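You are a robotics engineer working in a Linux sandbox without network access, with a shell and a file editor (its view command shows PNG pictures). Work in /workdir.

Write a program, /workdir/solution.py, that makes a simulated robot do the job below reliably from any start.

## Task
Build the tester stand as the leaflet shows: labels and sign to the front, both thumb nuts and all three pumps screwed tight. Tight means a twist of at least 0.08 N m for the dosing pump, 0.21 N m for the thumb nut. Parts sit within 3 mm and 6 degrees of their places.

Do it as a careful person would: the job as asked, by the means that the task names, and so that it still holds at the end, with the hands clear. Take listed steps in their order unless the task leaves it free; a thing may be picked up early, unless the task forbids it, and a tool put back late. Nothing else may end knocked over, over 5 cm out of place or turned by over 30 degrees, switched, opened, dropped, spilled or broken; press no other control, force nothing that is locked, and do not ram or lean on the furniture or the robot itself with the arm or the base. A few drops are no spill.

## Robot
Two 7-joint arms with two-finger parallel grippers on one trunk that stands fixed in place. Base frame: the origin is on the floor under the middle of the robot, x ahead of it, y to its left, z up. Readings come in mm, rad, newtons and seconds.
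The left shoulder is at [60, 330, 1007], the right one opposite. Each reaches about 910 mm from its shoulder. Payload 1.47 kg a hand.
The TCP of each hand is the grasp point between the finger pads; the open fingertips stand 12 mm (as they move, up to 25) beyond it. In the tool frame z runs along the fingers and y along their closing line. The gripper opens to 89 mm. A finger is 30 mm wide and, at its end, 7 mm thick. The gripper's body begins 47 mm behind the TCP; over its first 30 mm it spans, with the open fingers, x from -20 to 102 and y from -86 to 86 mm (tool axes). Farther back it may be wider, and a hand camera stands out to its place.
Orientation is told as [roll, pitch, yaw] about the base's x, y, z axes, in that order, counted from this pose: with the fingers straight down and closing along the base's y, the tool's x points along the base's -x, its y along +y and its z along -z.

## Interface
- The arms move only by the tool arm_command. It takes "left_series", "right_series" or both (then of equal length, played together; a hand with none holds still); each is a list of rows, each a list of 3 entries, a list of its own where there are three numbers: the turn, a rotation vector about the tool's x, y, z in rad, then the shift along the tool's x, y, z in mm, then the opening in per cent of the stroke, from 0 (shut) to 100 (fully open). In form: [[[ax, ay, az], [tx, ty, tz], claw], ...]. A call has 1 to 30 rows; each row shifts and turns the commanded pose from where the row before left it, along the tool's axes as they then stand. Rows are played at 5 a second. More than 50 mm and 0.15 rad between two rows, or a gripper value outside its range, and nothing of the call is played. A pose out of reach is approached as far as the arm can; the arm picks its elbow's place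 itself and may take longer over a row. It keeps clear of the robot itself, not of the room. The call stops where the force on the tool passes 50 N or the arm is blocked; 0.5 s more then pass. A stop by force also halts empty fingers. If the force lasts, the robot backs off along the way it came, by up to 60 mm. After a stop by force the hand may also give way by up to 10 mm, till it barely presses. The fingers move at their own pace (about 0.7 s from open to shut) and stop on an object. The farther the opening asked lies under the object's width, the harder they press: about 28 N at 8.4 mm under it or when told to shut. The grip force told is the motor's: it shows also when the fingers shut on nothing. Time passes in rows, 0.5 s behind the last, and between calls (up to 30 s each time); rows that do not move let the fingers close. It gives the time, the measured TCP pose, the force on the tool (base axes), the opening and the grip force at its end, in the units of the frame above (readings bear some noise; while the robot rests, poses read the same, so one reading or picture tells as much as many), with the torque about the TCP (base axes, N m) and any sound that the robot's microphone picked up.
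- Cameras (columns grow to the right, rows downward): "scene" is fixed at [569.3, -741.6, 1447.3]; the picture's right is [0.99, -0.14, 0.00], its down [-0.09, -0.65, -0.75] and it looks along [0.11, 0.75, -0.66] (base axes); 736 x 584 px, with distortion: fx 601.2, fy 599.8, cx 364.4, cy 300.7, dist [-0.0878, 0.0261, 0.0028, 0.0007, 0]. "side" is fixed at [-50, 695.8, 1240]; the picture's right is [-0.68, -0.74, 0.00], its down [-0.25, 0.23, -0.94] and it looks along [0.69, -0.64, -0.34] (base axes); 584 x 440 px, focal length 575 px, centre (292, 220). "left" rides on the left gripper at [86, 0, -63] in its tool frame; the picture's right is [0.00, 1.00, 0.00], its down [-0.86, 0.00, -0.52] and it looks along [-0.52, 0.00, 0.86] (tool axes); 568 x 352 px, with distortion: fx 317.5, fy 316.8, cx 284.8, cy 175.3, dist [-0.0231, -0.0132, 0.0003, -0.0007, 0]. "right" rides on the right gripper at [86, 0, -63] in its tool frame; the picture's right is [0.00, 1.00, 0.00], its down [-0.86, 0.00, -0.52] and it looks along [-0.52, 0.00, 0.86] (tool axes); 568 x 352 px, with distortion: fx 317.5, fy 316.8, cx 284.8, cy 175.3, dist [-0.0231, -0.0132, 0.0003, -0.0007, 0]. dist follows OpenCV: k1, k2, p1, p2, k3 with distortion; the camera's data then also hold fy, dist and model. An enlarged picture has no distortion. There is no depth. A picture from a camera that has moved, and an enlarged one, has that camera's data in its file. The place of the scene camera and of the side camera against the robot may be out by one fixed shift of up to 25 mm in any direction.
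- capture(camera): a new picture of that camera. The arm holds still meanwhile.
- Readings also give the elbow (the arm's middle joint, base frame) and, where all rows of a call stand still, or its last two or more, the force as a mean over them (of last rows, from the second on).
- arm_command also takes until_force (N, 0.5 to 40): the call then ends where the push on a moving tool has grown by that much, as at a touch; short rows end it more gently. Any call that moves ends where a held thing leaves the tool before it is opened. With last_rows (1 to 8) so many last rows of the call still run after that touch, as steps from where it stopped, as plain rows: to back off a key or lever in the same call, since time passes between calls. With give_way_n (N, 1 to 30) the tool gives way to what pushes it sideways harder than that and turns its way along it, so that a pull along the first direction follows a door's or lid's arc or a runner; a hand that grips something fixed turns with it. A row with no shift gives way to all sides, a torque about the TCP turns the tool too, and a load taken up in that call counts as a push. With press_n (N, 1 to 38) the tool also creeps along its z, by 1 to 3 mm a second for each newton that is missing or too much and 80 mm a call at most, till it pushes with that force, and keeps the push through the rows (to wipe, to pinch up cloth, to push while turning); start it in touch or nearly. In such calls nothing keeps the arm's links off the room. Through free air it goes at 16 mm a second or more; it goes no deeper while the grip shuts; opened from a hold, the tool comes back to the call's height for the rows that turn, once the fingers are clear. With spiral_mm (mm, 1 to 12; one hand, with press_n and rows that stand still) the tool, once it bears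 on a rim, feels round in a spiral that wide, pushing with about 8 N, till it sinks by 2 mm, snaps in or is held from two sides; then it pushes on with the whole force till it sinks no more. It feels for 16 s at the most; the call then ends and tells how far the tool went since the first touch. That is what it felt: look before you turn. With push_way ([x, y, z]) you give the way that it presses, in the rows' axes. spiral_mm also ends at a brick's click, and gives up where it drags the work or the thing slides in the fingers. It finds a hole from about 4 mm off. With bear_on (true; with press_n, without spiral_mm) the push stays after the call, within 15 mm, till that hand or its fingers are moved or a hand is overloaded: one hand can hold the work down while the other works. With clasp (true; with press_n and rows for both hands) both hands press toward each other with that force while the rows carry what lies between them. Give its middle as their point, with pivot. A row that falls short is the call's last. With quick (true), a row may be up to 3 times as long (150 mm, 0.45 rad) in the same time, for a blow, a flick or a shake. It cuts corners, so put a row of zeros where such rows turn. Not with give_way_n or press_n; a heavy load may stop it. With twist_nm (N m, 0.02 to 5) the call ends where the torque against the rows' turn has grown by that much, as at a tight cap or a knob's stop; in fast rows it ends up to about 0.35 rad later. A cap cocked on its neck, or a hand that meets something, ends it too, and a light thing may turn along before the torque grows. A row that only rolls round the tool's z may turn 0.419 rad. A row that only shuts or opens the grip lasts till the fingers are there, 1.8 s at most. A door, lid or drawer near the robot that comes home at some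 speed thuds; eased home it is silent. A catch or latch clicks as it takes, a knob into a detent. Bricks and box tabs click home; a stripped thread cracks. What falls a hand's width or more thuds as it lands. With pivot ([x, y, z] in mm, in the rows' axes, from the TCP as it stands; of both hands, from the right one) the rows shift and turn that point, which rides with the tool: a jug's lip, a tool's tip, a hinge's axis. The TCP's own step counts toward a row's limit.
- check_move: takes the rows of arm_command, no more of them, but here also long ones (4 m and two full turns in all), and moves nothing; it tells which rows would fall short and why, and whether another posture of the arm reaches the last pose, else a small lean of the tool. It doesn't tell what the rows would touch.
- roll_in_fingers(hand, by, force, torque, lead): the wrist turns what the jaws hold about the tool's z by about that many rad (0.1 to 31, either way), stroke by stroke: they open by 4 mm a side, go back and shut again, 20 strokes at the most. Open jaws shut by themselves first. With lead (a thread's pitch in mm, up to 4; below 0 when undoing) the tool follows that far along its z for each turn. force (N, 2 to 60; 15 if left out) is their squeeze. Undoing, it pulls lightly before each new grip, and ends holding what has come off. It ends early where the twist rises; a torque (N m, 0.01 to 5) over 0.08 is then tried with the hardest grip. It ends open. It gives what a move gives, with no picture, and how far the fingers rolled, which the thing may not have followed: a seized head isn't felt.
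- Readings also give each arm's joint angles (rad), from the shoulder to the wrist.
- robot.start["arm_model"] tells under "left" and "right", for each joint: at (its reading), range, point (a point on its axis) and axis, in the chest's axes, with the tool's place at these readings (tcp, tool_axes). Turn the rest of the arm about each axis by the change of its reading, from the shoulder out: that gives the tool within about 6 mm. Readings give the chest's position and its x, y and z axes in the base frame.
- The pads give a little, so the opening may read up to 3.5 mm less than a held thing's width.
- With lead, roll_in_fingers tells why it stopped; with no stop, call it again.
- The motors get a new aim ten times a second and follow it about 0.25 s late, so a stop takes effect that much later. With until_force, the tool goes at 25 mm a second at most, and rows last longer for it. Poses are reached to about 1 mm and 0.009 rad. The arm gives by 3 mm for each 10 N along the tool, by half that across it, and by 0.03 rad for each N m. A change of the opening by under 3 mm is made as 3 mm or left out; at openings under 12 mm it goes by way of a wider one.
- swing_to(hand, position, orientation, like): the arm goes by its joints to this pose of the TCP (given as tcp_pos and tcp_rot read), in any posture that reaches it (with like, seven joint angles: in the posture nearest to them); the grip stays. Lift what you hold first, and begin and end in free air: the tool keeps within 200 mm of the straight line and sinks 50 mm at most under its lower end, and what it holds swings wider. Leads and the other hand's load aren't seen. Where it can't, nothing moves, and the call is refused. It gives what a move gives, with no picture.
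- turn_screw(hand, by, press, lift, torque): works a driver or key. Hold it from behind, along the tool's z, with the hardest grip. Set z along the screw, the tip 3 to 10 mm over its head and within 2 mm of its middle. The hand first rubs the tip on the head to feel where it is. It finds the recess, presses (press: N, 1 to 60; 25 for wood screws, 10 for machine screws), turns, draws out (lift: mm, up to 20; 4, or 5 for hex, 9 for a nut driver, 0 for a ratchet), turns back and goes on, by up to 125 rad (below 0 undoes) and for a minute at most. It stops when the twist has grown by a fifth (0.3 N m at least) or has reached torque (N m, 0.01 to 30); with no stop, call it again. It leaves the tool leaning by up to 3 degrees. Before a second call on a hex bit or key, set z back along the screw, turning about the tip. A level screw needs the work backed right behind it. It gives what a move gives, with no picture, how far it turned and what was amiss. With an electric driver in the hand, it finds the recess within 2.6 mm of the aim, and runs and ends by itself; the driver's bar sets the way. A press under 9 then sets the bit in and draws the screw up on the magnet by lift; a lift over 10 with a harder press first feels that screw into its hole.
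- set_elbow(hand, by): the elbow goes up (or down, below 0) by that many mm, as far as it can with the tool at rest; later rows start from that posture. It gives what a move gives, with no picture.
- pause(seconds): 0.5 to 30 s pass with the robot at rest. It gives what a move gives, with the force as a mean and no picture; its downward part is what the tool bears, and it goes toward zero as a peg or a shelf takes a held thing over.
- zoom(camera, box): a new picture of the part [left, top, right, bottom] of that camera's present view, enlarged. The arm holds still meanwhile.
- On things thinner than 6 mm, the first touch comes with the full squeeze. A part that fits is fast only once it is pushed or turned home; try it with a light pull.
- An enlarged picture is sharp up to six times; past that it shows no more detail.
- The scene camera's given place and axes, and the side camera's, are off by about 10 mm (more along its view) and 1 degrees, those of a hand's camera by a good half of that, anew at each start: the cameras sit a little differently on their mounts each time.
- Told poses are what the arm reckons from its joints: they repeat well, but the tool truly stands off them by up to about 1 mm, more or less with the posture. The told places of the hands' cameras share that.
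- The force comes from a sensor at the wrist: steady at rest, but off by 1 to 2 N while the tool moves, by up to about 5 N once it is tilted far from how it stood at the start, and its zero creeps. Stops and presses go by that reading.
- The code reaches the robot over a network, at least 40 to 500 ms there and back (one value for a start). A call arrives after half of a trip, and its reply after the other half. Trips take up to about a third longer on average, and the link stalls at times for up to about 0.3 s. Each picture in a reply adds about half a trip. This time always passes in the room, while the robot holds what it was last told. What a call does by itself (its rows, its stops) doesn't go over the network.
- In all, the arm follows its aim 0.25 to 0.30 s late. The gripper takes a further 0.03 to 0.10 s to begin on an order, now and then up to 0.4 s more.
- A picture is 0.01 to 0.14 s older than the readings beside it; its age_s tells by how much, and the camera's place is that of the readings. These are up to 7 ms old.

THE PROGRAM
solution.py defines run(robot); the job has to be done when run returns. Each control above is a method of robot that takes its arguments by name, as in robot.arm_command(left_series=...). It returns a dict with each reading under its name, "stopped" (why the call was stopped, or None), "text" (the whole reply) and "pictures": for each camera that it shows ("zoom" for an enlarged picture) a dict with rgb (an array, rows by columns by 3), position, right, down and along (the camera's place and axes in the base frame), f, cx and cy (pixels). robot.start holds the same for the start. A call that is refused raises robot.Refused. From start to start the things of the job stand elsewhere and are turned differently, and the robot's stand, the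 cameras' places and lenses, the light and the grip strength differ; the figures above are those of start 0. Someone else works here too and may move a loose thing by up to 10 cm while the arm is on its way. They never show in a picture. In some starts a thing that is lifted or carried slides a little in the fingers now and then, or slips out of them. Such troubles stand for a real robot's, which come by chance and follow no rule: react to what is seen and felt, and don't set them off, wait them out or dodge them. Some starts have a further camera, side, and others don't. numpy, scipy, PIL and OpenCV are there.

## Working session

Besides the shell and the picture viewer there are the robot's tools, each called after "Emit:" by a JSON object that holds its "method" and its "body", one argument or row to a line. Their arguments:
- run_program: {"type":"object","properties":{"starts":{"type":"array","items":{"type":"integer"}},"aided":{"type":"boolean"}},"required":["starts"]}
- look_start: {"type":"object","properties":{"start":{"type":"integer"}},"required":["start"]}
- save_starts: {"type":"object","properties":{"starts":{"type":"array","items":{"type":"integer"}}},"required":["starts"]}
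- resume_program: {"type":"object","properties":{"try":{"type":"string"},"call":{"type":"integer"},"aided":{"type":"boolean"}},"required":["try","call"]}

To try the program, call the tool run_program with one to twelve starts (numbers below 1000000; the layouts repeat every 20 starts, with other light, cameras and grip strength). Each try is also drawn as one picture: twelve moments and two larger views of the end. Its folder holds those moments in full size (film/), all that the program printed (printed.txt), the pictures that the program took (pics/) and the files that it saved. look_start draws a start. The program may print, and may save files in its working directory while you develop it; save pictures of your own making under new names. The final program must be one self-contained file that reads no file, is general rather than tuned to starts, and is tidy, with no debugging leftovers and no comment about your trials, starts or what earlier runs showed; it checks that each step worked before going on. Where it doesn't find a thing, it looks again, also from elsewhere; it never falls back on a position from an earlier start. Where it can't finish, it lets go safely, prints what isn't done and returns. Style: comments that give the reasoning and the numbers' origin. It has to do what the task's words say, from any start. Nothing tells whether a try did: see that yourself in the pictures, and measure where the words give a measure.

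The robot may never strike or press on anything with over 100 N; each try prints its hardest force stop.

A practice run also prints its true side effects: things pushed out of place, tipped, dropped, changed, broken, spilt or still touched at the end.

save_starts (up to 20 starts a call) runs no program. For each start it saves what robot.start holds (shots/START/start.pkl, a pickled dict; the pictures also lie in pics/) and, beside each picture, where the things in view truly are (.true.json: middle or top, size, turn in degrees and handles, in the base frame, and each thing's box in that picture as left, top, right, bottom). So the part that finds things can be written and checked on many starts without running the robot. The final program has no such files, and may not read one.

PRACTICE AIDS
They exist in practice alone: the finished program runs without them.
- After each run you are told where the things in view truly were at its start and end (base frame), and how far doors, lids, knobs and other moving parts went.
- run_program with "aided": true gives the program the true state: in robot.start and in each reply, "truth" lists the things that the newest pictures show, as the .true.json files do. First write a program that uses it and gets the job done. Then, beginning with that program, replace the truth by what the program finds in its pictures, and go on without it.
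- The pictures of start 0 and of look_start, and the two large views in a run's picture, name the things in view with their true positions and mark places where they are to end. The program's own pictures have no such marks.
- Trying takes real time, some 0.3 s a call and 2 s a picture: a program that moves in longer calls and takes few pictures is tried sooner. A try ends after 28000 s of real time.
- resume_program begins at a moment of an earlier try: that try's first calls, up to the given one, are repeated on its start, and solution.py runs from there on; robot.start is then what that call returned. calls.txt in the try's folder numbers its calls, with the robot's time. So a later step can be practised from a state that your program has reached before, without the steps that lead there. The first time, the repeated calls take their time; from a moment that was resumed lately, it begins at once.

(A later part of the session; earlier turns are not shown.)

```bash
cd /workdir && cat src/e_find.py src/f_scene.py
```

```text
# --------------------------------------------------------------------------------------------
# Finding parts in pictures
# --------------------------------------------------------------------------------------------

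CELL = 3.0                                                  # mm to a cell of the top view
TOP_VIEW = np.stack(np.meshgrid(np.arange(497, 870, CELL), np.arange(-630, 631, CELL), indexing="ij"), -1)
SURE = 0.5              # share of a part's expected edges that must be found for it to count as seen


def at_height(xy, z):
    return np.concatenate([xy, np.full(xy.shape[:-1] + (1,), float(z))], -1)


def covered(shot, things):
    """Mask of the pixels that these things take up in a shot."""
    mask = np.zeros(shot.rgb.shape[:2], np.uint8)
    for thing in things:
        for solid in thing.solids:
            corners = (solid.lo + solid.hi) / 2 + (solid.hi - solid.lo + 2) / 2 * grid(*[(1, 1)] * 3)
            seen = shot.camera.inv(thing.place(shot)(corners))
            if seen[:, 2].min() > 5:
                cv2.fillConvexPoly(mask, cv2.convexHull(np.clip(shot.pixels(seen), -5e3, 5e3).astype(np.int32)), 1)
    return mask > 0


def likeness(shot, part, bench):
    """For each pixel, from 0 to 1, how much it has the part's colour. Most of the bench in view is bare."""
    tone = part.tone(cv2.GaussianBlur(shot.rgb, (0, 0), 1.0)).astype(np.float32)
    uv = shot.project(at_height(TOP_VIEW[4::4, ::4], bench))
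    above = tone - np.median(sample(tone, uv[shot.within(uv)]))
    return np.clip(np.minimum(above - part.contrast[0], part.contrast[1] - above) / 0.15 + 0.5, 0, 1)


def slide(view, mask):
    return cv2.filter2D(view, -1, mask, borderType=cv2.BORDER_CONSTANT)


def candidates(shots, part, stances, others, bench):
    """Poses at which the part's colour fills its cross-sections and ends round them, the best first.

    A stance is a pose that gives the height and the axes. The pictures are laid out as top views at
    three heights within the part, and its cross-sections at these heights are slid over them.
    """
    layers = []
    for shot in shots:
        free = ~covered(shot, [fingers(shot)] + [o for o in others if o.tone is part.tone])
        layers.append(np.dstack([likeness(shot, part, bench) * free, free]).astype(np.float32))
    own = Thing(part.name, [s for s in part.solids if s.own])
    body, found = surface(own.solids, 6.0), []
    for stance in stances:
        radius = np.linalg.norm((body @ stance.R.T)[:, :2], axis=1).max()
        heights = np.quantile((body @ stance.R.T)[:, 2], [0.2, 0.5, 0.8])
        views = np.zeros((3,) + TOP_VIEW.shape, np.float32)
        for view, height in zip(views, heights):
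            for shot, layer in zip(shots, layers):
                uv = shot.project(at_height(TOP_VIEW, stance.p[2] + height))
                view += sample(layer, uv) * shot.within(uv)[..., None]
        cells = grid((radius + 10, CELL), (radius + 10, CELL))
        side = math.isqrt(len(cells))
        own.pose = Pose(R=stance.R)
        gaps = np.array([own.distance(at_height(cells, height)).reshape(side, side) for height in heights])
        masks = np.dstack(list(gaps < 1) + [np.abs(gaps.min(0) - 7) < 3]).astype(np.float32)
        best, best_yaw = np.zeros(TOP_VIEW.shape[:2]), np.zeros(TOP_VIEW.shape[:2])
        for yaw in yaws_to_try(part, stance)[0]:
            turned = cv2.warpAffine(masks, cv2.getRotationMatrix2D((side // 2, side // 2), yaw, 1), (side, side))
            *cores, halo = cv2.split(turned)
            inside = sum(slide(view, core) for view, core in zip(views, cores))
            around = slide(views.mean(0), halo)
            score = inside[..., 0] / np.maximum(inside[..., 1], 0.7 * np.sum(cores))
            score -= 0.6 * around[..., 0] / np.maximum(around[..., 1], 0.3 * halo.sum())
            best_yaw[score > best], best = yaw, np.maximum(best, score)
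        for _ in range(4):
            cell = np.unravel_index(best.argmax(), best.shape)
            if best[cell] > 0.2:
                found.append((best[cell], Pose(vec(*TOP_VIEW[cell], stance.p[2]), rz(best_yaw[cell]) @ stance.R)))
            best[np.linalg.norm(TOP_VIEW - TOP_VIEW[cell], axis=-1) < 25] = 0
    return sorted(found, key=lambda f: -f[0])


def yaws_to_try(part, stance):
    """Yaws for the search by colour, and further turns from the best of those for the search by edges."""
    period = part.period if stance.tilt < 45 else 360
    length = np.abs(stance.R @ (part.hi - part.lo))[:2].max()
    if length > 80:
        return np.arange(-period / 2, period / 2, 5.0), np.linspace(-5, 5, 7)
    return [0.0], np.arange(-period / 2, period / 2, period / 20) if period else [0.0]


def surface(solids, spacing):
    """Points all over the faces of solids, about `spacing` apart."""
    out = []
    for solid in solids:
        axes = [np.linspace(a, b, math.ceil((b - a) / spacing) + 1) for a, b in zip(solid.lo, solid.hi)]
        points = np.stack(np.meshgrid(*axes), -1).reshape(-1, 3)
        points = points[Box(*zip(solid.lo, solid.hi)).distance(points) > -1e-6]
        if isinstance(solid, Rod):
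            way = (points - solid.mid)[:, :2]
            points[:, :2] = solid.mid[:2] + unit(way) * np.abs(way).max(1, keepdims=True)
        out.append(points)
    return np.concatenate(out)


def refine(shots, part, others, spread=(3, 3, 0, 0, 0, 4), reaches=(3, 2, 2)):
    """Fit the part's pose to its edges, from where it is thought to be. Gives the share of edges found."""
    return agreement(fit([(s, part) for s in shots], [Free(part, "pose", spread)], others, reaches))


def home_in(shots, part, pose, turns, others, span=7.5):
    """Search the edges within `span` mm of a pose and at these turns from it, then fit."""
    poses = [Pose(pose.p, rz(yaw) @ pose.R) for yaw in turns]
    search(shots, part, poses, grid((span, 1.5), (span, 1.5), (0, 1)), others)
    return refine(shots, part, others)


def find(shots, part, stances, others, bench):
    """Look for a part all over the bench. Sets its pose, or leaves it as it was if the part isn't seen."""
    best, best_pose = 0.0, part.pose
    for fill, pose in candidates(shots, part, stances, others, bench)[:4]:
        if fill + 1 > best:
            share = home_in(shots, part, pose, yaws_to_try(part, pose)[1], others)
            if share > SURE and fill + share > best:
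                best, best_pose = fill + share, part.pose
    part.pose = best_pose
    return best > 0


def find_fingers(hand, shots):
    """Shift the camera's mount, which may be 15 mm off its told place, till the fingers fit the pictures."""
    jaws = fingers(shots[0])
    search(shots, jaws, [Pose()], grid((15, 1.5), (12, 1.5), (20, 2)), [])
    hand.mount = hand.mount.shifted(-jaws.pose.p)
    fit([(s, fingers(s)) for s in shots], [Free(hand, "mount", (9, 9, 9, 0, 0, 0))], [], (3, 2, 2))


def calibrate(hand, shots, base, others):
    """Fit the camera's mount and the base's pose to views of the base from several sides, and to the fingers."""
    rough, outlines = base.pose, []
    for shot in shots:
        # Each view is matched on its own first: a mount that is off by a degree moves the base by 5 mm,
        # which is more than the distance between its many parallel edges.
        home_in([shot], base, rough, np.linspace(-3, 3, 7), others, span=12)
        free = Free(base, "pose", (4, 4, 6, 1, 1, 2))
        views = fit([(shot, base), (shot, fingers(shot))], [free], others, (3, 2, 2))
        outlines += views if agreement(views) > SURE else []
    base.pose = rough
    frees = [Free(hand, "mount", (5, 5, 5, 1, 1, 1)), Free(base, "pose", (9, 9, 9, 0, 0, 3))]
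    if outlines:
        solve(outlines, frees, (30, 15, 8, 4, 2))
    pairs = [(shot, thing) for shot in shots for thing in (base, fingers(shot))]
    return agreement([o for o in fit(pairs, frees, others, (2, 1.5, 1.5)) if o.thing is base])


def face_label(shots, bottle, others, bench):
    """Turn a bottle's model by quarter turns till its label is on the side that lacks the bottle's colour.

    Gives False if the pictures show neither the label nor all three bare sides.
    """
    mid, half = (bottle.label.lo + bottle.label.hi) / 2, (bottle.label.hi - bottle.label.lo) / 2
    patch, bare = mid + 0.7 * half * grid((0, 1), (1, 0.25), (1, 0.25)), np.full((len(shots), 4), np.nan)
    sides = [bottle.pose @ Pose(R=rz(90 * k)) for k in range(4)]
    for i, shot in enumerate(shots):
        colour = likeness(shot, bottle, bench)
        for k, side in enumerate(sides):
            points = side(patch)
            uv = shot.project(points)
            seen = shot.within(uv) & ~hidden(shot, points, [o for o in others if o is not bottle] + [fingers(shot)])
            if unit(shot.camera.p - side(mid)) @ -side.R[:, 0] > 0.2 and seen.mean() > 0.4:
                bare[i, k] = sample(colour, uv[seen]).mean()
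    bare = np.array([np.nanmean(b) if np.isfinite(b).any() else np.nan for b in bare.T])
    choices = np.flatnonzero(bare < 0.5) if (bare < 0.5).any() else np.flatnonzero(np.isnan(bare))
    if len(choices) == 1:
        bottle.pose = sides[choices[0]]
    return len(choices) == 1


# --------------------------------------------------------------------------------------------
# The bench: what stands where, how the hands get about, and where they look
# --------------------------------------------------------------------------------------------

MARGIN = 15.0           # kept from everything on free paths; the arm strays by a few mm at speed
BENCH = 740.0           # the bench's height as a first guess; the survey measures it under the base


def hand_solids(width):
    """The gripper with its camera and wrist, in the tool's frame, measured on pictures of it."""
    half, tip = width / 2, tip_reach(width)
    span = max(60, half + 42)
    solids = [Box((-20, 20), (-span, span), (-78, -40)), Box((20, 102), (-25, 25), (-100, -47)),
              Box((-53, 53), (-60, 60), (-150, -78)), Rod(0, 0, 55, (-250, -150))]
    for s in (1, -1):
        for low, high, thickness in ((0, 6, 9), (6, 40, 16), (40, 50, 27), (50, 64, 40)):
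            solids.append(Box((-15, 15), (s * half, s * (half + thickness)), (tip - high, tip - low)))
    return solids


@functools.lru_cache(maxsize=None)
def hand_points(width):
    """Points on the hand: close on the fingers' ends, which pass walls of 3.5 mm, wider apart elsewhere."""
    return np.concatenate([surface([s], 3.2 if s.hi[2] > 0 else 9.0) for s in hand_solids(width)])


class Scene:
    def __init__(self, robot):
        self.hands = [Hand(robot, "left"), Hand(robot, "right")]
        self.bench = BENCH
        self.base, self.tray, self.plate, self.sign = Base(), Tray(), Plate(), Sign()
        self.bottles = {"yellow": Bottle("yellow", yellow), "green": Bottle("green", green),
                        "orange": Bottle("orange", orange)}
        self.nuts = [Nut("thumb nut") for _ in STUDS]
        self.pumps = [Pump("dosing pump") for _ in POCKETS]
        # In the order in which they are looked for: a large part hides a small one of its colour.
        self.parts = [self.sign, *self.bottles.values(), self.plate, self.tray, *self.pumps, *self.nuts]
        self.fixtures, self.parked = [], set()

    def things(self):
        return [p for p in [self.base] + self.parts if p.pose is not None and not p.lost] + self.fixtures

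    def stand(self):
        return [self.base] + [p for p in self.parts if p.holder is self.base and not p.lost]

    # Keeping clear

    def obstacles(self, hand, but=None):
        """What a hand may run into. The far end of the bench isn't surveyed, so it counts as taken."""
        room = [Box((480, 1500), (-1000, 1000), (self.bench - 40, self.bench)), Box((890, 1500), (-1000, 1000), (0, 1500))]
        things = [t for t in self.things() if t.holder is not hand and t is not but] + [Thing("room", room, pose=Pose())]
        other = self.hands[hand is self.hands[0]]
        if other in self.parked or other.load not in (None, but):       # else it will go aside first
            things.append(Thing("other hand", hand_solids(other.width), pose=other.pose))
        return things

    def clearances(self, hand, poses, opening, but=None, loaded=True):
        """For each pose, the gap between the hand with its load and all else, up to a little over the margin."""
        cloud = hand_points(round(opening))
        if hand.load and loaded:
            cloud = np.concatenate([cloud, hand.load.pose(surface(hand.load.solids, 6.0))])
        points = np.array([pose(cloud) for pose in poses])
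        gaps = np.full(len(poses), MARGIN + 5)
        lows, highs = points.min(1), points.max(1)
        for thing in self.obstacles(hand, but):
            corners = thing.place()((thing.lo + thing.hi) / 2 + (thing.hi - thing.lo) / 2 * grid(*[(1, 1)] * 3))
            low, high = corners.min(0) - MARGIN - 5, corners.max(0) + MARGIN + 5
            for i in np.flatnonzero(((highs > low) & (lows < high)).all(1)):
                near = points[i][((points[i] > low) & (points[i] < high)).all(1)]
                if len(near):
                    gaps[i] = min(gaps[i], thing.distance(near).min())
        return gaps

    def route(self, hand, goal):
        """Poses to go through to a goal: the shortest way that keeps the margin, over things or before them."""
        start, opening = hand.pose, hand.width if hand.load else max(hand.width, hand.opening)
        ways = [(goal,)]
        for rise in (0, 25, 55, 100, 160):
            for lane in (900, 650, 570, 480):
                top = max(start.p[2], goal.p[2]) + rise
                ways.append(tuple(Pose((min(p.p[0], lane), p.p[1], top), p.R) for p in (start, goal)) + (goal,))
        ends = self.clearances(hand, [start, hand.eased(goal)], opening)
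        best, best_way = -MARGIN / 2, None
        for way in sorted(ways, key=lambda w: sum(np.linalg.norm(b.p - a.p) for a, b in zip((start,) + w, w))):
            poses = [p for a, b in zip((start,) + way, way) for p in hand.line(a, b, 18.0, 9.0)]
            if not all(hand.reaches(p) for p in poses[1:]):
                continue
            # The ends may lie closer to things than the margin; it is asked for by degrees from there.
            needed = np.full(len(poses), MARGIN)
            for end, gap in zip((start, goal), ends):
                away = np.array([np.linalg.norm(p.p - end.p) + angle_between(p, end) for p in poses])
                needed = np.minimum(needed, gap - 1 + 0.2 * away)
            spare = (self.clearances(hand, poses, opening) - needed).min()
            if spare > best:
                best, best_way = spare, way
            if spare >= 0:
                break
        if best_way is None:
            raise Trouble("the %s hand has no clear way" % hand.name)
        return best_way

    def travel(self, hand, goal):
        """Bring a hand to a pose on a clear way. The other one, if it is empty, goes aside first."""
        for other in self.hands:
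            if other is not hand and not other.load:
                self.park(other)
        self.parked.discard(hand)
        hand.move(*self.route(hand, goal), step=30.0 if hand.load else 45.0)

    def park(self, hand):
        """To the hand's own side, before the bench and above the tallest part."""
        if hand not in self.parked:
            hand.move(*self.route(hand, Pose(hand.shoulder + vec(420, 70 * hand.side, 15), hand_axes(180))), step=45.0)
            self.parked.add(hand)

    # Looking

    def view(self, target, yaw, slope, distance):
        """A list of one shot of a point from about this direction; empty if no free hand gets there."""
        hands = sorted((h for h in self.hands if not h.load), key=lambda h: np.linalg.norm(h.shoulder - target))
        for off in (0, 15, -15, 30, -30):
            for hand in hands:
                pose = hand.viewpoint(target, yaw + off, slope, distance)
                if hand.manages(pose, 0.0, EZ) and self.clearances(hand, [pose], STROKE)[0] > MARGIN:
                    hand.opening = STROKE
                    self.travel(hand, pose)
                    return [hand.look()]
        return []

    def survey(self):
        """Find the base, calibrate both hand cameras on it, and find the parts.

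        Nothing is known yet, so these views are all from above the height of the tallest part.
        """
        shots = []
        for hand in self.hands:
            pose = hand.viewpoint(vec(630, 290 * hand.side, BENCH + 50), 12 * hand.side, 44, 380)
            hand.swing(pose)
            hand.move(pose)
            shots.append(hand.look())
        for hand in self.hands:
            side = hand.side
            hand.move(hand.viewpoint(vec(690, 0, BENCH + 30), 0, 33, 300))
            views = [hand.look()]
            find_fingers(hand, [s for s in shots + views if s.hand is hand])
            if self.base.pose is None:
                found = candidates(views, self.base, [Pose((0, 0, BENCH))], [], BENCH)
                if not found:
                    raise Trouble("the base is not in the middle of the bench")
                self.base.pose = found[0][1]
            for point, yaw, slope in (((-15, 0, 30), 150, 14), ((-10, 20 * side, 30), -100, 33)):
                hand.move(hand.viewpoint(self.base.pose(point), yaw * side, slope, 260))
                views.append(hand.look())
            if calibrate(hand, views, self.base, []) < SURE:
                raise Trouble("the base does not look as it should")
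            hand.move(hand.pose.shifted(vec(-60, 0, 60)), hand.viewpoint(vec(640, 290 * side, BENCH + 50), 100 * side, 25, 330))
            shots += [views[1], hand.look()]
            self.park(hand)
        self.bench = self.base.pose.p[2]
        for part in self.parts:
            part.lost = not find(shots, part, [Pose((0, 0, self.bench + part.fixture))], self.things(), self.bench)
        for part in self.parts:
            if part.lost:
                self.locate(part)
        self.set_fixtures()
        for bottle in self.bottles.values():
            self.read_label(bottle, shots)

    def set_fixtures(self):
        """The plate's rest, the sign's holder and the pumps' rack lie under the parts that come in them."""
        row = sorted((pump.pose.p for pump in self.pumps), key=lambda p: p[1])
        along = row[-1] - row[0]
        rack = Pose(np.mean(row, 0), rz(math.degrees(math.atan2(-along[0], along[1]))))
        self.fixtures = [
            Thing("rest", [Box((-24, 24), (-122, 122), (-16, -12)), Box((-24, 24), (100, 108), (-12, 0)),
                           Box((-24, 24), (-108, -100), (-12, 0))], pose=self.plate.pose),
            Thing("holder", [Box((-12, 12), (-90, 90), (-6, 22)), Box((-12, 12), (-100, 100), (-6, 0))], pose=self.sign.pose),
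            Thing("rack", [Box((-20, 20), (-100, 100), (-92, 0)), Box((-20, 20), (-116, 116), (-92, -86))], pose=rack)]

    def locate(self, part):
        """Find a part anew: round the place where it was last, then along the whole bench."""
        spots = [vec(640, y, self.bench) for y in (-400, -200, 0, 200, 400)]
        if part.pose is not None:
            last = vec(*part.place().p[:2], self.bench)
            spots = [last] + sorted(spots, key=lambda p: np.linalg.norm(p - last))
        part.holder, part.pose, part.lost = None, None, True
        stances = [Pose((0, 0, self.bench + height)) for height in {0.0, part.fixture}]
        for spot in spots:
            side = 1 if spot[1] > 0 else -1
            shots = self.view(spot, 0, 35, 380) + self.view(spot, 100 * side, 25, 350)
            if shots and find(shots, part, stances, self.things(), self.bench):
                part.lost = False
                if isinstance(part, Bottle):
                    self.read_label(part, shots)
                return
        raise Trouble("the %s is nowhere to be seen" % part.name)

    def read_label(self, bottle, shots):
        """Turn a bottle's model to its label, looking at one side after another till that is seen."""
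        bottle.label.drawn = False
        for yaw in sorted((wrap(bottle.pose.yaw + 90 * k) for k in range(4)), key=abs) + [None]:
            if face_label(shots, bottle, self.things(), self.bench):
                bottle.label.drawn = True
                return
            if yaw is not None:
                closer = self.view(bottle.pose((0, 0, 50)), yaw, 45, 240)
                if closer:
                    home_in(closer, bottle, bottle.pose, np.linspace(-12, 12, 7), self.things())
                shots = shots + closer
        raise Trouble("the label of the %s can't be seen" % bottle.name)
```

```bash
cd /workdir && cat src/g_job.py
```

```text
# --------------------------------------------------------------------------------------------
# The job
# --------------------------------------------------------------------------------------------

TRIES = 6
FIT = 2.2               # mm by which the opening may miss a held part's width; a nut's corners make 1.6
APPROACH = 70.0         # height above a grip at which the tips clear the part and the camera has it in the middle


class Job(Scene):

    # Choosing hand and grip

    def suits(self, hand, part, grip, place, gap):
        """Whether a hand can come down to this grip with the part at `place`, and lift it out of its seat."""
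        tool, foot = place @ grip, grip.inv(part.foot)
        return hand.manages(tool, part.play, foot) and hand.manages(tool.up(part.depth + 5), 3.5, foot) and \
            self.clearances(hand, [tool, tool.up(25), tool.up(50)], part.opening, part, loaded=False).min() > gap

    def plan(self, part, start, goals):
        """A hand and a grip that serve both where the part is and at one of the goals; None if there are none."""
        hands = sorted(self.hands, key=lambda h: np.linalg.norm(h.shoulder - start.p))
        for gap in (5.0, 1.5):
            for grip in part.grips():
                for hand in hands:
                    if self.suits(hand, part, grip, start, gap) and any(self.suits(hand, part, grip, g, 1.0) for g in goals):
                        return hand, grip
        return None

    def free_spots(self, part):
        """Places on the bench to set a part down, the nearest to the middle first."""
        body = surface(part.solids, 8.0)
        others = [t for t in self.things() if t is not part]
        for x, y in sorted(grid((60, 30), (450, 30)) + vec(575, 0), key=lambda p: np.hypot(p[0] - 560, p[1] / 3)):
            spot = Pose((x, y, self.bench))
            if min(t.distance(spot(body)).min() for t in others) > 25:
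                yield spot

    def fetch(self, part, goals):
        """Get the part into a hand that can take it to a goal, by way of a free spot if none can at once."""
        for _ in range(3):
            if part.holder in self.hands:
                if any(self.suits(part.holder, part, part.pose.inv, goal, 0.0) for goal in goals):
                    return
                self.set_down(part, goals)
            if part.lost:
                self.locate(part)
            relays = (self.plan(part, part.place(), [s]) for s in self.free_spots(part) if self.plan(part, s, goals))
            plan = self.plan(part, part.place(), goals) or next(filter(None, islice(relays, 8)), None)
            if plan is None:
                part.lost = True
                raise Trouble("no hand can take the %s where it is" % part.name)
            self.pick(part, *plan)
        raise Trouble("no hand can bring the %s to its place" % part.name)

    # Taking up and setting down

    def pick(self, part, hand, grip):
        part.holder, part.pose = None, part.place()
        hand.opening = STROKE       # out of the camera's way
        self.travel(hand, (part.pose @ grip).up(APPROACH))
        # It may have been moved since it was last seen.
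        if home_in([hand.look()], part, part.pose, (-3, 0, 3) if part.period else (0,), self.things(), span=4.5) < SURE:
            part.lost = True
            raise Trouble("the %s is not where it was" % part.name)
        tool = part.pose @ grip
        hand.set_opening(part.opening)
        hand.move(tool.up(APPROACH - 15))
        if hand.feel(tool):
            part.lost = True
            raise Trouble("the fingers met something above the %s" % part.name)
        self.take_hold(hand, part, grip)
        hand.move(tool.up(part.depth + 8), step=10.0)

    def take_hold(self, hand, part, grip):
        hand.set_opening(part.width - 12)       # 8.4 mm under the width gives the full squeeze
        if abs(hand.width - part.width) > FIT:
            part.lost = True
            raise Trouble("the fingers shut to %.1f mm on the %s" % (hand.width, part.name))
        hand.load, part.holder, part.pose = part, hand, grip.inv

    def sight(self, part, shot):
        """Measure how a held part sits in the fingers. The pads fix all but its slide and turn between them.

        One picture tells depth poorly, so the height and the lean are only changed if it has plainly slid.
        """
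        held, others = part.pose, self.things()
        share, kept = refine([shot], part, others, (1.5, 0.3, 0, 0, 0, 0)), part.pose
        leans = [Pose(R=ry(lean)) @ held for lean in np.linspace(-14, 14, 15)]
        search([shot], part, leans, grid((12, 1.5), (0, 1), (12, 1.5)), others)
        slid = refine([shot], part, others, (2, 0.3, 2, 0, 3, 0))
        if slid < share + 0.15:
            part.pose = kept
        return max(share, slid)

    def align(self, shot):
        """Fit the stand to a shot, which also takes up the arm's error of up to 1 mm in this posture."""
        pairs, free = [(shot, thing) for thing in self.stand()], Free(self.base, "pose", (1.5, 1.5, 0, 0, 0, 0.4))
        return agreement(fit(pairs, [free], self.things(), (4, 2, 2)))

    def let_go(self, part, holder, pose, rise=APPROACH):
        hand = part.holder
        hand.set_opening(part.opening)
        hand.load, part.holder, part.pose = None, holder, pose
        if rise:
            hand.move(hand.pose.up(rise), step=20.0)

    def set_down(self, part, goals):
        """Put a held part on a free spot from which it can be taken to a goal."""
        hand, grip = part.holder, part.pose.inv
        spot = next((s for s in self.free_spots(part) if self.suits(hand, part, grip, s, 0.5) and self.plan(part, s, goals)), None)
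        if spot is None:
            raise Trouble("there is no free spot for the %s" % part.name)
        self.travel(hand, (spot @ grip).up(25))
        self.sight(part, hand.look())
        hand.feel((spot @ part.pose.inv).up(-3))
        self.let_go(part, None, spot)

    def height(self, part, seat):
        """How far a held part's foot is above where it is when the part sits in a seat."""
        return (part.place()(part.foot) - (self.base.pose @ seat)(part.foot))[2]

    def insert(self, part, seats, above=0.0):
        """Fetch a part and lower it into one of the seats, or onto a thread that takes `above` it. Gives the seat."""
        self.fetch(part, [self.base.pose @ seat.up(above) for seat in seats])
        hand = part.holder
        seat = next(s for gap in (5.0, 0.0) for s in seats
                    if self.suits(hand, part, part.pose.inv, self.base.pose @ s.up(above), gap))

        def tool(height):
            return (self.base.pose @ seat @ part.pose.inv).up(above + height)

        self.travel(hand, tool(part.depth + 20))
        shot = hand.look()
        if min(self.align(shot), self.sight(part, shot)) < SURE:
            raise Trouble("the %s and its seat do not look as they should" % part.name)
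        hand.settle(tool(part.depth + 3))
        hand.feel(tool(-3))
        short = self.height(part, seat) - above
        note("short", part.name, round(short, 1))
        if short > 3.0:
            raise Trouble("the %s stopped %.1f mm above its seat" % (part.name, short))
        return seat

    def recover(self, part):
        """After trouble: bring the hands up into free air, and note whether the part is still held."""
        for hand in self.hands:
            if hand.load and abs(hand.width - hand.load.width) > FIT:
                hand.load.pose, hand.load.holder, hand.load.lost, hand.load = hand.load.place(), None, True, None
            if hand not in self.parked:
                if not hand.load and hand.opening < part.opening:
                    hand.set_opening(part.opening)
                if hand.pose(hand.foot())[2] < self.bench + 170:
                    hand.go(hand.pose.up(part.depth + 10 if hand.load else APPROACH), step=15.0)

    def persist(self, part, step, *arguments):
        """Do a step of the leaflet, looking afresh and trying again when something goes wrong."""
        for _ in range(TRIES):
            try:
                return step(part, *arguments)
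            except Trouble as trouble:
                print("trouble:", trouble)
                self.recover(part)
        raise Trouble("the %s could not be fitted" % part.name)

    def put_in(self, part, seats):
        seat = self.insert(part, seats)
        hand = part.holder
        self.let_go(part, self.base, seat)
        self.check(part, hand)

    def check(self, part, hand):
        seat = part.pose
        share = refine([hand.look()], part, self.things(), (1.5, 1.5, 0, 0, 0, 8))
        note("check", part.name, round(share, 2), seat.inv @ part.pose)
        part.pose = seat

    # Screwing

    def arc(self, hand, part, tool):
        """The widest span of the last joint (from, to) over which the open hand can turn round a part."""
        rolls = np.linspace(-ROLL_LIMIT + 3, ROLL_LIMIT - 3, 34)
        poses = [hand.eased(Pose(tool.p, rz(roll - hand.roll(tool)) @ tool.R)) for roll in rolls]
        free = np.r_[False, self.clearances(hand, poses, part.opening, part, loaded=False) > 1.0, False]
        changes = np.flatnonzero(np.diff(free)).reshape(-1, 2)
        if not len(changes):
            raise Trouble("there is no room to turn the %s" % part.name)
        first, end = max(changes, key=lambda c: c[1] - c[0])
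        return rolls[first + (first > 0)], rolls[end - 1 - (end < len(rolls))]

    def stroke(self, hand, thread, end):
        """Turn a held part till the last joint is at `end`, pressing lightly. True once it is tight."""
        while hand.roll(hand.pose) > end + 5:
            stopped = hand.twist(hand.roll(hand.pose) - end, thread.pace, press_n=3.5, twist_nm=thread.snug)
            if stopped and "torque grew" not in stopped:
                raise Trouble("the %s hand stopped: %s" % (hand.name, stopped))
            if stopped:
                # The stop may be a jolt. A tight thread keeps up its torque through further small steps.
                held = 0
                for _ in range(8):
                    hand.twist(2.3, 2.3)
                    held += hand.moment[2] > thread.tight
                    if held == 2:
                        return True
        return False

    def screw(self, hand, part, seat):
        """Screw a part tight that sits on its thread, held or not, and let go of it."""
        thread, middle = part.thread, Pose((self.base.pose @ seat).p)
        low, high = self.arc(hand, part, middle @ part.grip((0, 0, thread.tips), 180))
        needed, turned = 360 * thread.start / thread.pitch, 0.0
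        while turned < 2 * needed:
            if not hand.load:
                tool = middle @ part.grip((0, 0, thread.tips), part.place().yaw)
                back = thread.symmetry * math.floor((high + 2 - hand.roll(tool)) / thread.symmetry)
                tool = Pose(tool.p, rz(back) @ tool.R)
                hand.opening = part.opening
                if np.linalg.norm((hand.pose(hand.foot()) - middle.p)[:2]) < 5:
                    hand.twist(hand.roll(hand.pose) - hand.roll(tool), 23.0)
                else:
                    self.travel(hand, tool.up(APPROACH))
                    self.align(hand.look())
                    tool = tool.shifted((self.base.pose @ seat).p - middle.p)
                    middle = Pose((self.base.pose @ seat).p)
                if thread.lift:
                    hand.move(tool.up(thread.lift - 5))
                    if hand.feel(tool):
                        raise Trouble("the fingers met something above the %s" % part.name)
                else:
                    hand.move(tool)
                self.take_hold(hand, part, part.place().inv @ hand.pose)
            before = hand.roll(hand.pose)
            tight = self.stroke(hand, thread, low)
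            turned += before - hand.roll(hand.pose)
            pose = Pose(seat.up(thread.start * max(1 - turned / needed, 0)).p, rz((self.base.pose.inv @ part.place()).yaw))
            note("stroke", part.name, self.base.pose.inv @ part.place(), round(turned), tight)
            self.let_go(part, self.base, Pose(seat.p, pose.R) if tight else pose, APPROACH if tight else thread.lift)
            if tight:
                print(part.name, "turned", round(turned), "yaw", round(pose.yaw))
                return self.check(part, hand)
        raise Trouble("the %s does not come tight" % part.name)

    def fit_nut(self, nut, y):
        seat = self.insert(nut, [Pose((ROW, y, SHOULDER + 5), rz(yaw)) for yaw in range(0, 360, 30)], nut.thread.start)
        self.screw(nut.holder, nut, seat)

    def fit_pump(self, pump, y):
        seat = self.insert(pump, [Pose((ROW, y, FLOOR + NECK_TOP - 11))], pump.thread.start)
        hand = pump.holder
        hand.play([hand.pose] * 3, press_n=4, push_way=(hand.pose.R.T @ -EZ).tolist())
        self.let_go(pump, self.base, seat.up(pump.thread.start))
        self.check(pump, hand)
        self.screw(min(self.hands, key=lambda h: np.linalg.norm(h.shoulder - pump.place().p) + 5 * (h is not hand)), pump, seat)

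    # The sign

    def watch(self, sign):
        """Measure the held sign against the stand. Its own hand sees it edge-on, so the other one looks."""
        shots = self.view(self.base.pose((SLOT, -30, 95)), 55, 58, 330)
        if not shots or self.align(shots[0]) < SURE:
            raise Trouble("the slot can't be seen")
        leans = [Pose(R=ry(lean)) @ sign.pose for lean in np.linspace(-10, 10, 21)]
        search(shots, sign, leans, grid((12, 1.5), (0, 1), (12, 1.5)), self.things())
        if refine(shots, sign, self.things(), (2, 1, 2, 0.1, 2, 0.1)) < SURE:
            raise Trouble("the sign does not look as it should")
        note("watch", self.base.pose.inv @ sign.place(), self.base.pose.inv(sign.place()(sign.foot)))

    def fit_sign(self, sign, seat):
        self.fetch(sign, [self.base.pose @ seat])
        hand = sign.holder

        def tool(x, y, height, lean):
            """With the corner this far from its place, and the bottom edge rising from it by `lean` degrees."""
            corner = Pose(sign.foot)
            return self.base.pose @ seat @ corner @ Pose((x, y, height), rx(lean)) @ corner.inv @ sign.pose.inv

        self.travel(hand, tool(0, 4, 32, 3))
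        self.watch(sign)
        self.sign_tool = tool
        SIGN(self, hand, sign, seat, tool)

    def steps(self):
        """The leaflet's steps in their order: the part, what is done with it, and where."""
        yield self.tray, self.put_in, [Pose((RECESS, 0, FLOOR), rz(yaw)) for yaw in (0, 180)]
        for colour, y in sorted(POCKETS.items(), key=lambda item: item[1]):
            yield self.bottles[colour], self.put_in, [Pose((ROW, y, FLOOR))]
        yield self.plate, self.put_in, [Pose((ROW, 0, SHOULDER), rz(yaw)) for yaw in (0, 180)]
        for nut, y in zip(sorted(self.nuts, key=lambda n: n.place().p[1]), STUDS):
            yield nut, self.fit_nut, y
        for pump, y in zip(sorted(self.pumps, key=lambda p: p.place().p[1]), sorted(POCKETS.values())):
            yield pump, self.fit_pump, y
        yield self.sign, self.fit_sign, Pose((SLOT, 0, FLOOR))


def SIGN(*a):
    pass


def run(robot):
    job = Job(robot)
    job.survey()
    for part, step, where in list(job.steps()):
        job.persist(part, step, where)
    for hand in job.hands:
        if not hand.load:
            job.park(hand)
```

```bash
cd /workdir && cat dev/wrap.py dev/com3.py dev/b.sh dev/ed.py dev/cal.py; ls runs | tail -20; ls runs/026_start44 | head; tail -30 runs/026_start44/calls.txt; ls pics | head
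```

```text
# ---- dev wrapper ----
import pickle, time, traceback, os
np.set_printoptions(precision=2, suppress=True, linewidth=220)
_LOG, _TR, _JOB, _N = [], [], [], [0]
def note(*a):
    _TR.append('   # ' + ' '.join(str(x) for x in a))
def _state(job):
    who = lambda h: None if h is None else h.name
    return dict(parts=[(None if p.pose is None else (p.pose.p, p.pose.R), who(p.holder), p.lost, getattr(getattr(p, 'label', None), 'drawn', None)) for p in [job.base] + job.parts],
                fix=[(f.pose.p, f.pose.R) for f in job.fixtures], bench=job.bench,
                hands=[(h.pose.p, h.pose.R, h.width, h.opening, h.mount.p, h.mount.R, h in job.parked) for h in job.hands])
class _Spy:
    def __init__(s, r): s._r = r; s.start = r.start
    def __getattr__(s, name):
        f = getattr(s._r, name)
        def call(**k):
            r = f(**k); _N[0] += 1
            hn = k.get('hand') or k.get('camera') or ('left' if 'left_series' in k else 'right')
            if hn not in ('left', 'right'): hn = 'left'
            rows = k.get(hn + '_series')
            line = '%d t=%.1f %s %s' % (_N[0], r.get('clock', 0), name[:4], hn[0])
            if name == 'capture':
                line += ' shot %d' % len(_LOG)
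                _LOG.append((_N[0], hn, _state(_JOB[0]), r['pictures'][hn], r.get('truth')))
            elif hn + '_tcp_pos' in r:
                P = Pose(r[hn + '_tcp_pos'], Rotation.from_euler('xyz', r[hn + '_tcp_rot']).as_matrix() @ DOWN)
                line += ' n=%d %s %s F%s M%s w=%.1f' % (len(rows or []), {a: b for a, b in k.items() if a in ('until_force', 'press_n', 'twist_nm', 'spiral_mm')} or '', P,
                    np.array(r[hn + '_wrist_force']), np.array(r[hn + '_moment']), r[hn + '_width'])
                if r['stopped']: line += ' STOP ' + r['stopped'][:110]
                line += ''.join(' | ' + l[:160] for l in r['text'].split('\n') if any(w in l for w in ('sound', 'out of reach', 'spiral', 'heard')))
            _TR.append(line)
            return r
        return call
def _traced(owner, name):
    f = owner[name] if isinstance(owner, dict) else getattr(owner, name)
    def g(*a, **k):
        t = time.process_time(); r = f(*a, **k)
        p = [x for x in a if isinstance(x, Part)]
        note(name, *[(x.name, x.pose) for x in p], r if not isinstance(r, float) else round(r, 2), 'cpu %.1f' % (time.process_time() - t), a[0].base.pose if name == 'align' else '')
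        return r
    owner.__setitem__(name, g) if isinstance(owner, dict) else setattr(owner, name, g)
for _n in ('refine', 'find', 'calibrate', 'face_label'): _traced(globals(), _n)
for _n in ('sight', 'align', 'arc'): _traced(Job, _n)
_init = Job.__init__
def _init2(self, robot):
    _init(self, robot); _JOB.append(self)
Job.__init__ = _init2
_persist = Job.persist
def _persist2(self, part, *a):
    note('==== STEP', part.name, 'call', _N[0]); _CK.append((_N[0], _state(self))); return _persist(self, part, *a)
Job.persist = _persist2
_CK = []
_print = print
def print(*a):
    note('PRINT', *a); _print('[%d]' % _N[0], *a)
_run = run
def run(robot):
    t = time.time()
    try:
        _run(_Spy(robot))
    except Exception:
        note(traceback.format_exc()); _print(traceback.format_exc()[-700:])
    finally:
        _CK.append((_N[0], _state(_JOB[0])))
        _print('calls', _N[0], 'shots', len(_LOG), 'wall %.0f' % (time.time() - t))
        open('trace.txt', 'w').write('\n'.join(_TR)); pickle.dump((_LOG, _CK), open('log.pkl', 'wb'))
exec(open('/workdir/dev/com2.py').read())
def note(*a): print(*a)
class FakeRobot:
    start=pickle.load(open('/workdir/shots/0/start.pkl','rb'))
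def setstate(job,st):
    H={h.name:h for h in job.hands}; H['base']=job.base; H[None]=None
    for h,(p,R,w,o,mp,mR,pk) in zip(job.hands,st['hands']):
        h.pose=Pose(p,R); h.width=w; h.opening=o; h.mount=Pose(mp,mR); h.load=None
    for q,(pose,who,lost,lab) in zip([job.base]+job.parts,st['parts']):
        q.pose=None if pose is None else Pose(*pose); q.holder=H[who]; q.lost=lost
        if lab is not None: q.label.drawn=lab
        if who in('left','right'): H[who].load=q
    job.bench=st['bench']
    if st['fix']:
        keep=[(q,q.pose) for q in job.parts]
        for q in job.parts: q.pose=Pose(np.random.rand(3))
        job.set_fixtures()
        for q,p in keep: q.pose=p
        for f,p in zip(job.fixtures,st['fix']): f.pose=Pose(*p)
_C={}
def logof(run):
    if run not in _C: _C[run]=pickle.load(open(f'/workdir/runs/{run}/log.pkl','rb'))
    return _C[run]
def at(run,i):
    """job and shot at shot i"""
    L,CK=logof(run); n,hn,st,pic,tr=L[i]; job=Job(FakeRobot); setstate(job,st)
    return job,Shot(pic,job.hands[hn=='right'])
def show(run,ids,out='pics/m.png',cols=2,wires=True,size=(852,528)):
    ims=[]
    for i in ids:
        j,s=at(run,i); ims.append(wire(s,[t for t in j.things() if t.tone is not None] if wires else [],sc=2))
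    mont(ims,out,cols=cols,labels=list(ids),flip=False,size=size)
#!/bin/bash
cd /workdir; cat src/*.py dev/wrap.py "$@" > solution.py; python3 -c "import solution" && wc -l solution.py
def sub(p,*pairs):
    p='/workdir/'+p; s=open(p).read()
    for a,b in zip(pairs[::2],pairs[1::2]):
        assert s.count(a)==1,(p,a,s.count(a)); s=s.replace(a,b)
    open(p,'w').write(s)
def cut(p,a,b,new):
    p='/workdir/'+p; s=open(p).read(); assert s.count(a)==1,(a,s.count(a)); i=s.index(a); j=s.index(b,i+1) if b else len(s)
    open(p,'w').write(s[:i]+new+s[j:])
exec(open('/workdir/dev/com3.py').read())
def dataset():
    """(name, hand, side shots, base views)"""
    for r in RUNS:
        H,S=loadlog(r+'/log.pkl')
        for h in H.values():
            ss=[s for s in S if s.hand is h]; yield num(r),h,[ss[0],ss[4]],ss[1:4]
    for r in sorted(glob.glob('/workdir/runs/026_*')):
        L,CK=logof(os.path.basename(r)); H={n:FakeHand(n) for n in ('left','right')}; S=[]
        for n,hn,st,pic,tr in L[:10]:
            p,R,w=st['hands'][hn=='right'][:3]; H[hn].pose=Pose(p,R); H[hn].width=w; S.append(Shot(pic,H[hn])); S[-1].pic=pic
        for h in H.values():
            ss=[s for s in S if s.hand is h]; yield num(r),h,[ss[0],ss[4]],ss[1:4]
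import os
019_start0
022_start21
022_start26
022_start30
022_start31
022_start32
022_start33
022_start34
022_start35
022_start36
022_start37
022_start38
022_start39
023_start0
024_start0
025_start0
026_start0
026_start41
026_start42
026_start44
calls.txt
film
film.png
log.pkl
pics
printed.txt
solution.py
trace.txt
467 864.3 s arm_command
468 867.6 s arm_command
469 868.7 s arm_command
470 873.0 s arm_command
471 874.1 s arm_command
472 875.6 s arm_command
473 878.1 s arm_command
474 879.2 s arm_command
475 882.3 s arm_command
476 883.6 s arm_command
477 887.8 s arm_command
478 888.9 s arm_command
479 889.9 s arm_command
480 891.0 s arm_command
481 892.2 s arm_command
482 893.3 s arm_command
483 894.4 s arm_command
484 896.1 s arm_command
485 896.3 s capture
486 900.5 s arm_command
487 900.7 s capture
488 902.3 s arm_command
489 903.4 s arm_command
490 907.1 s arm_command
491 908.4 s arm_command
492 910.0 s arm_command
493 913.9 s arm_command
494 918.4 s arm_command
495 918.6 s capture
496 923.7 s arm_command
a.png
a_bottle.png
a_nut.png
a_plate.png
a_pump.png
a_sign.png
a_tray.png
b.png
m.png
m0.png
```

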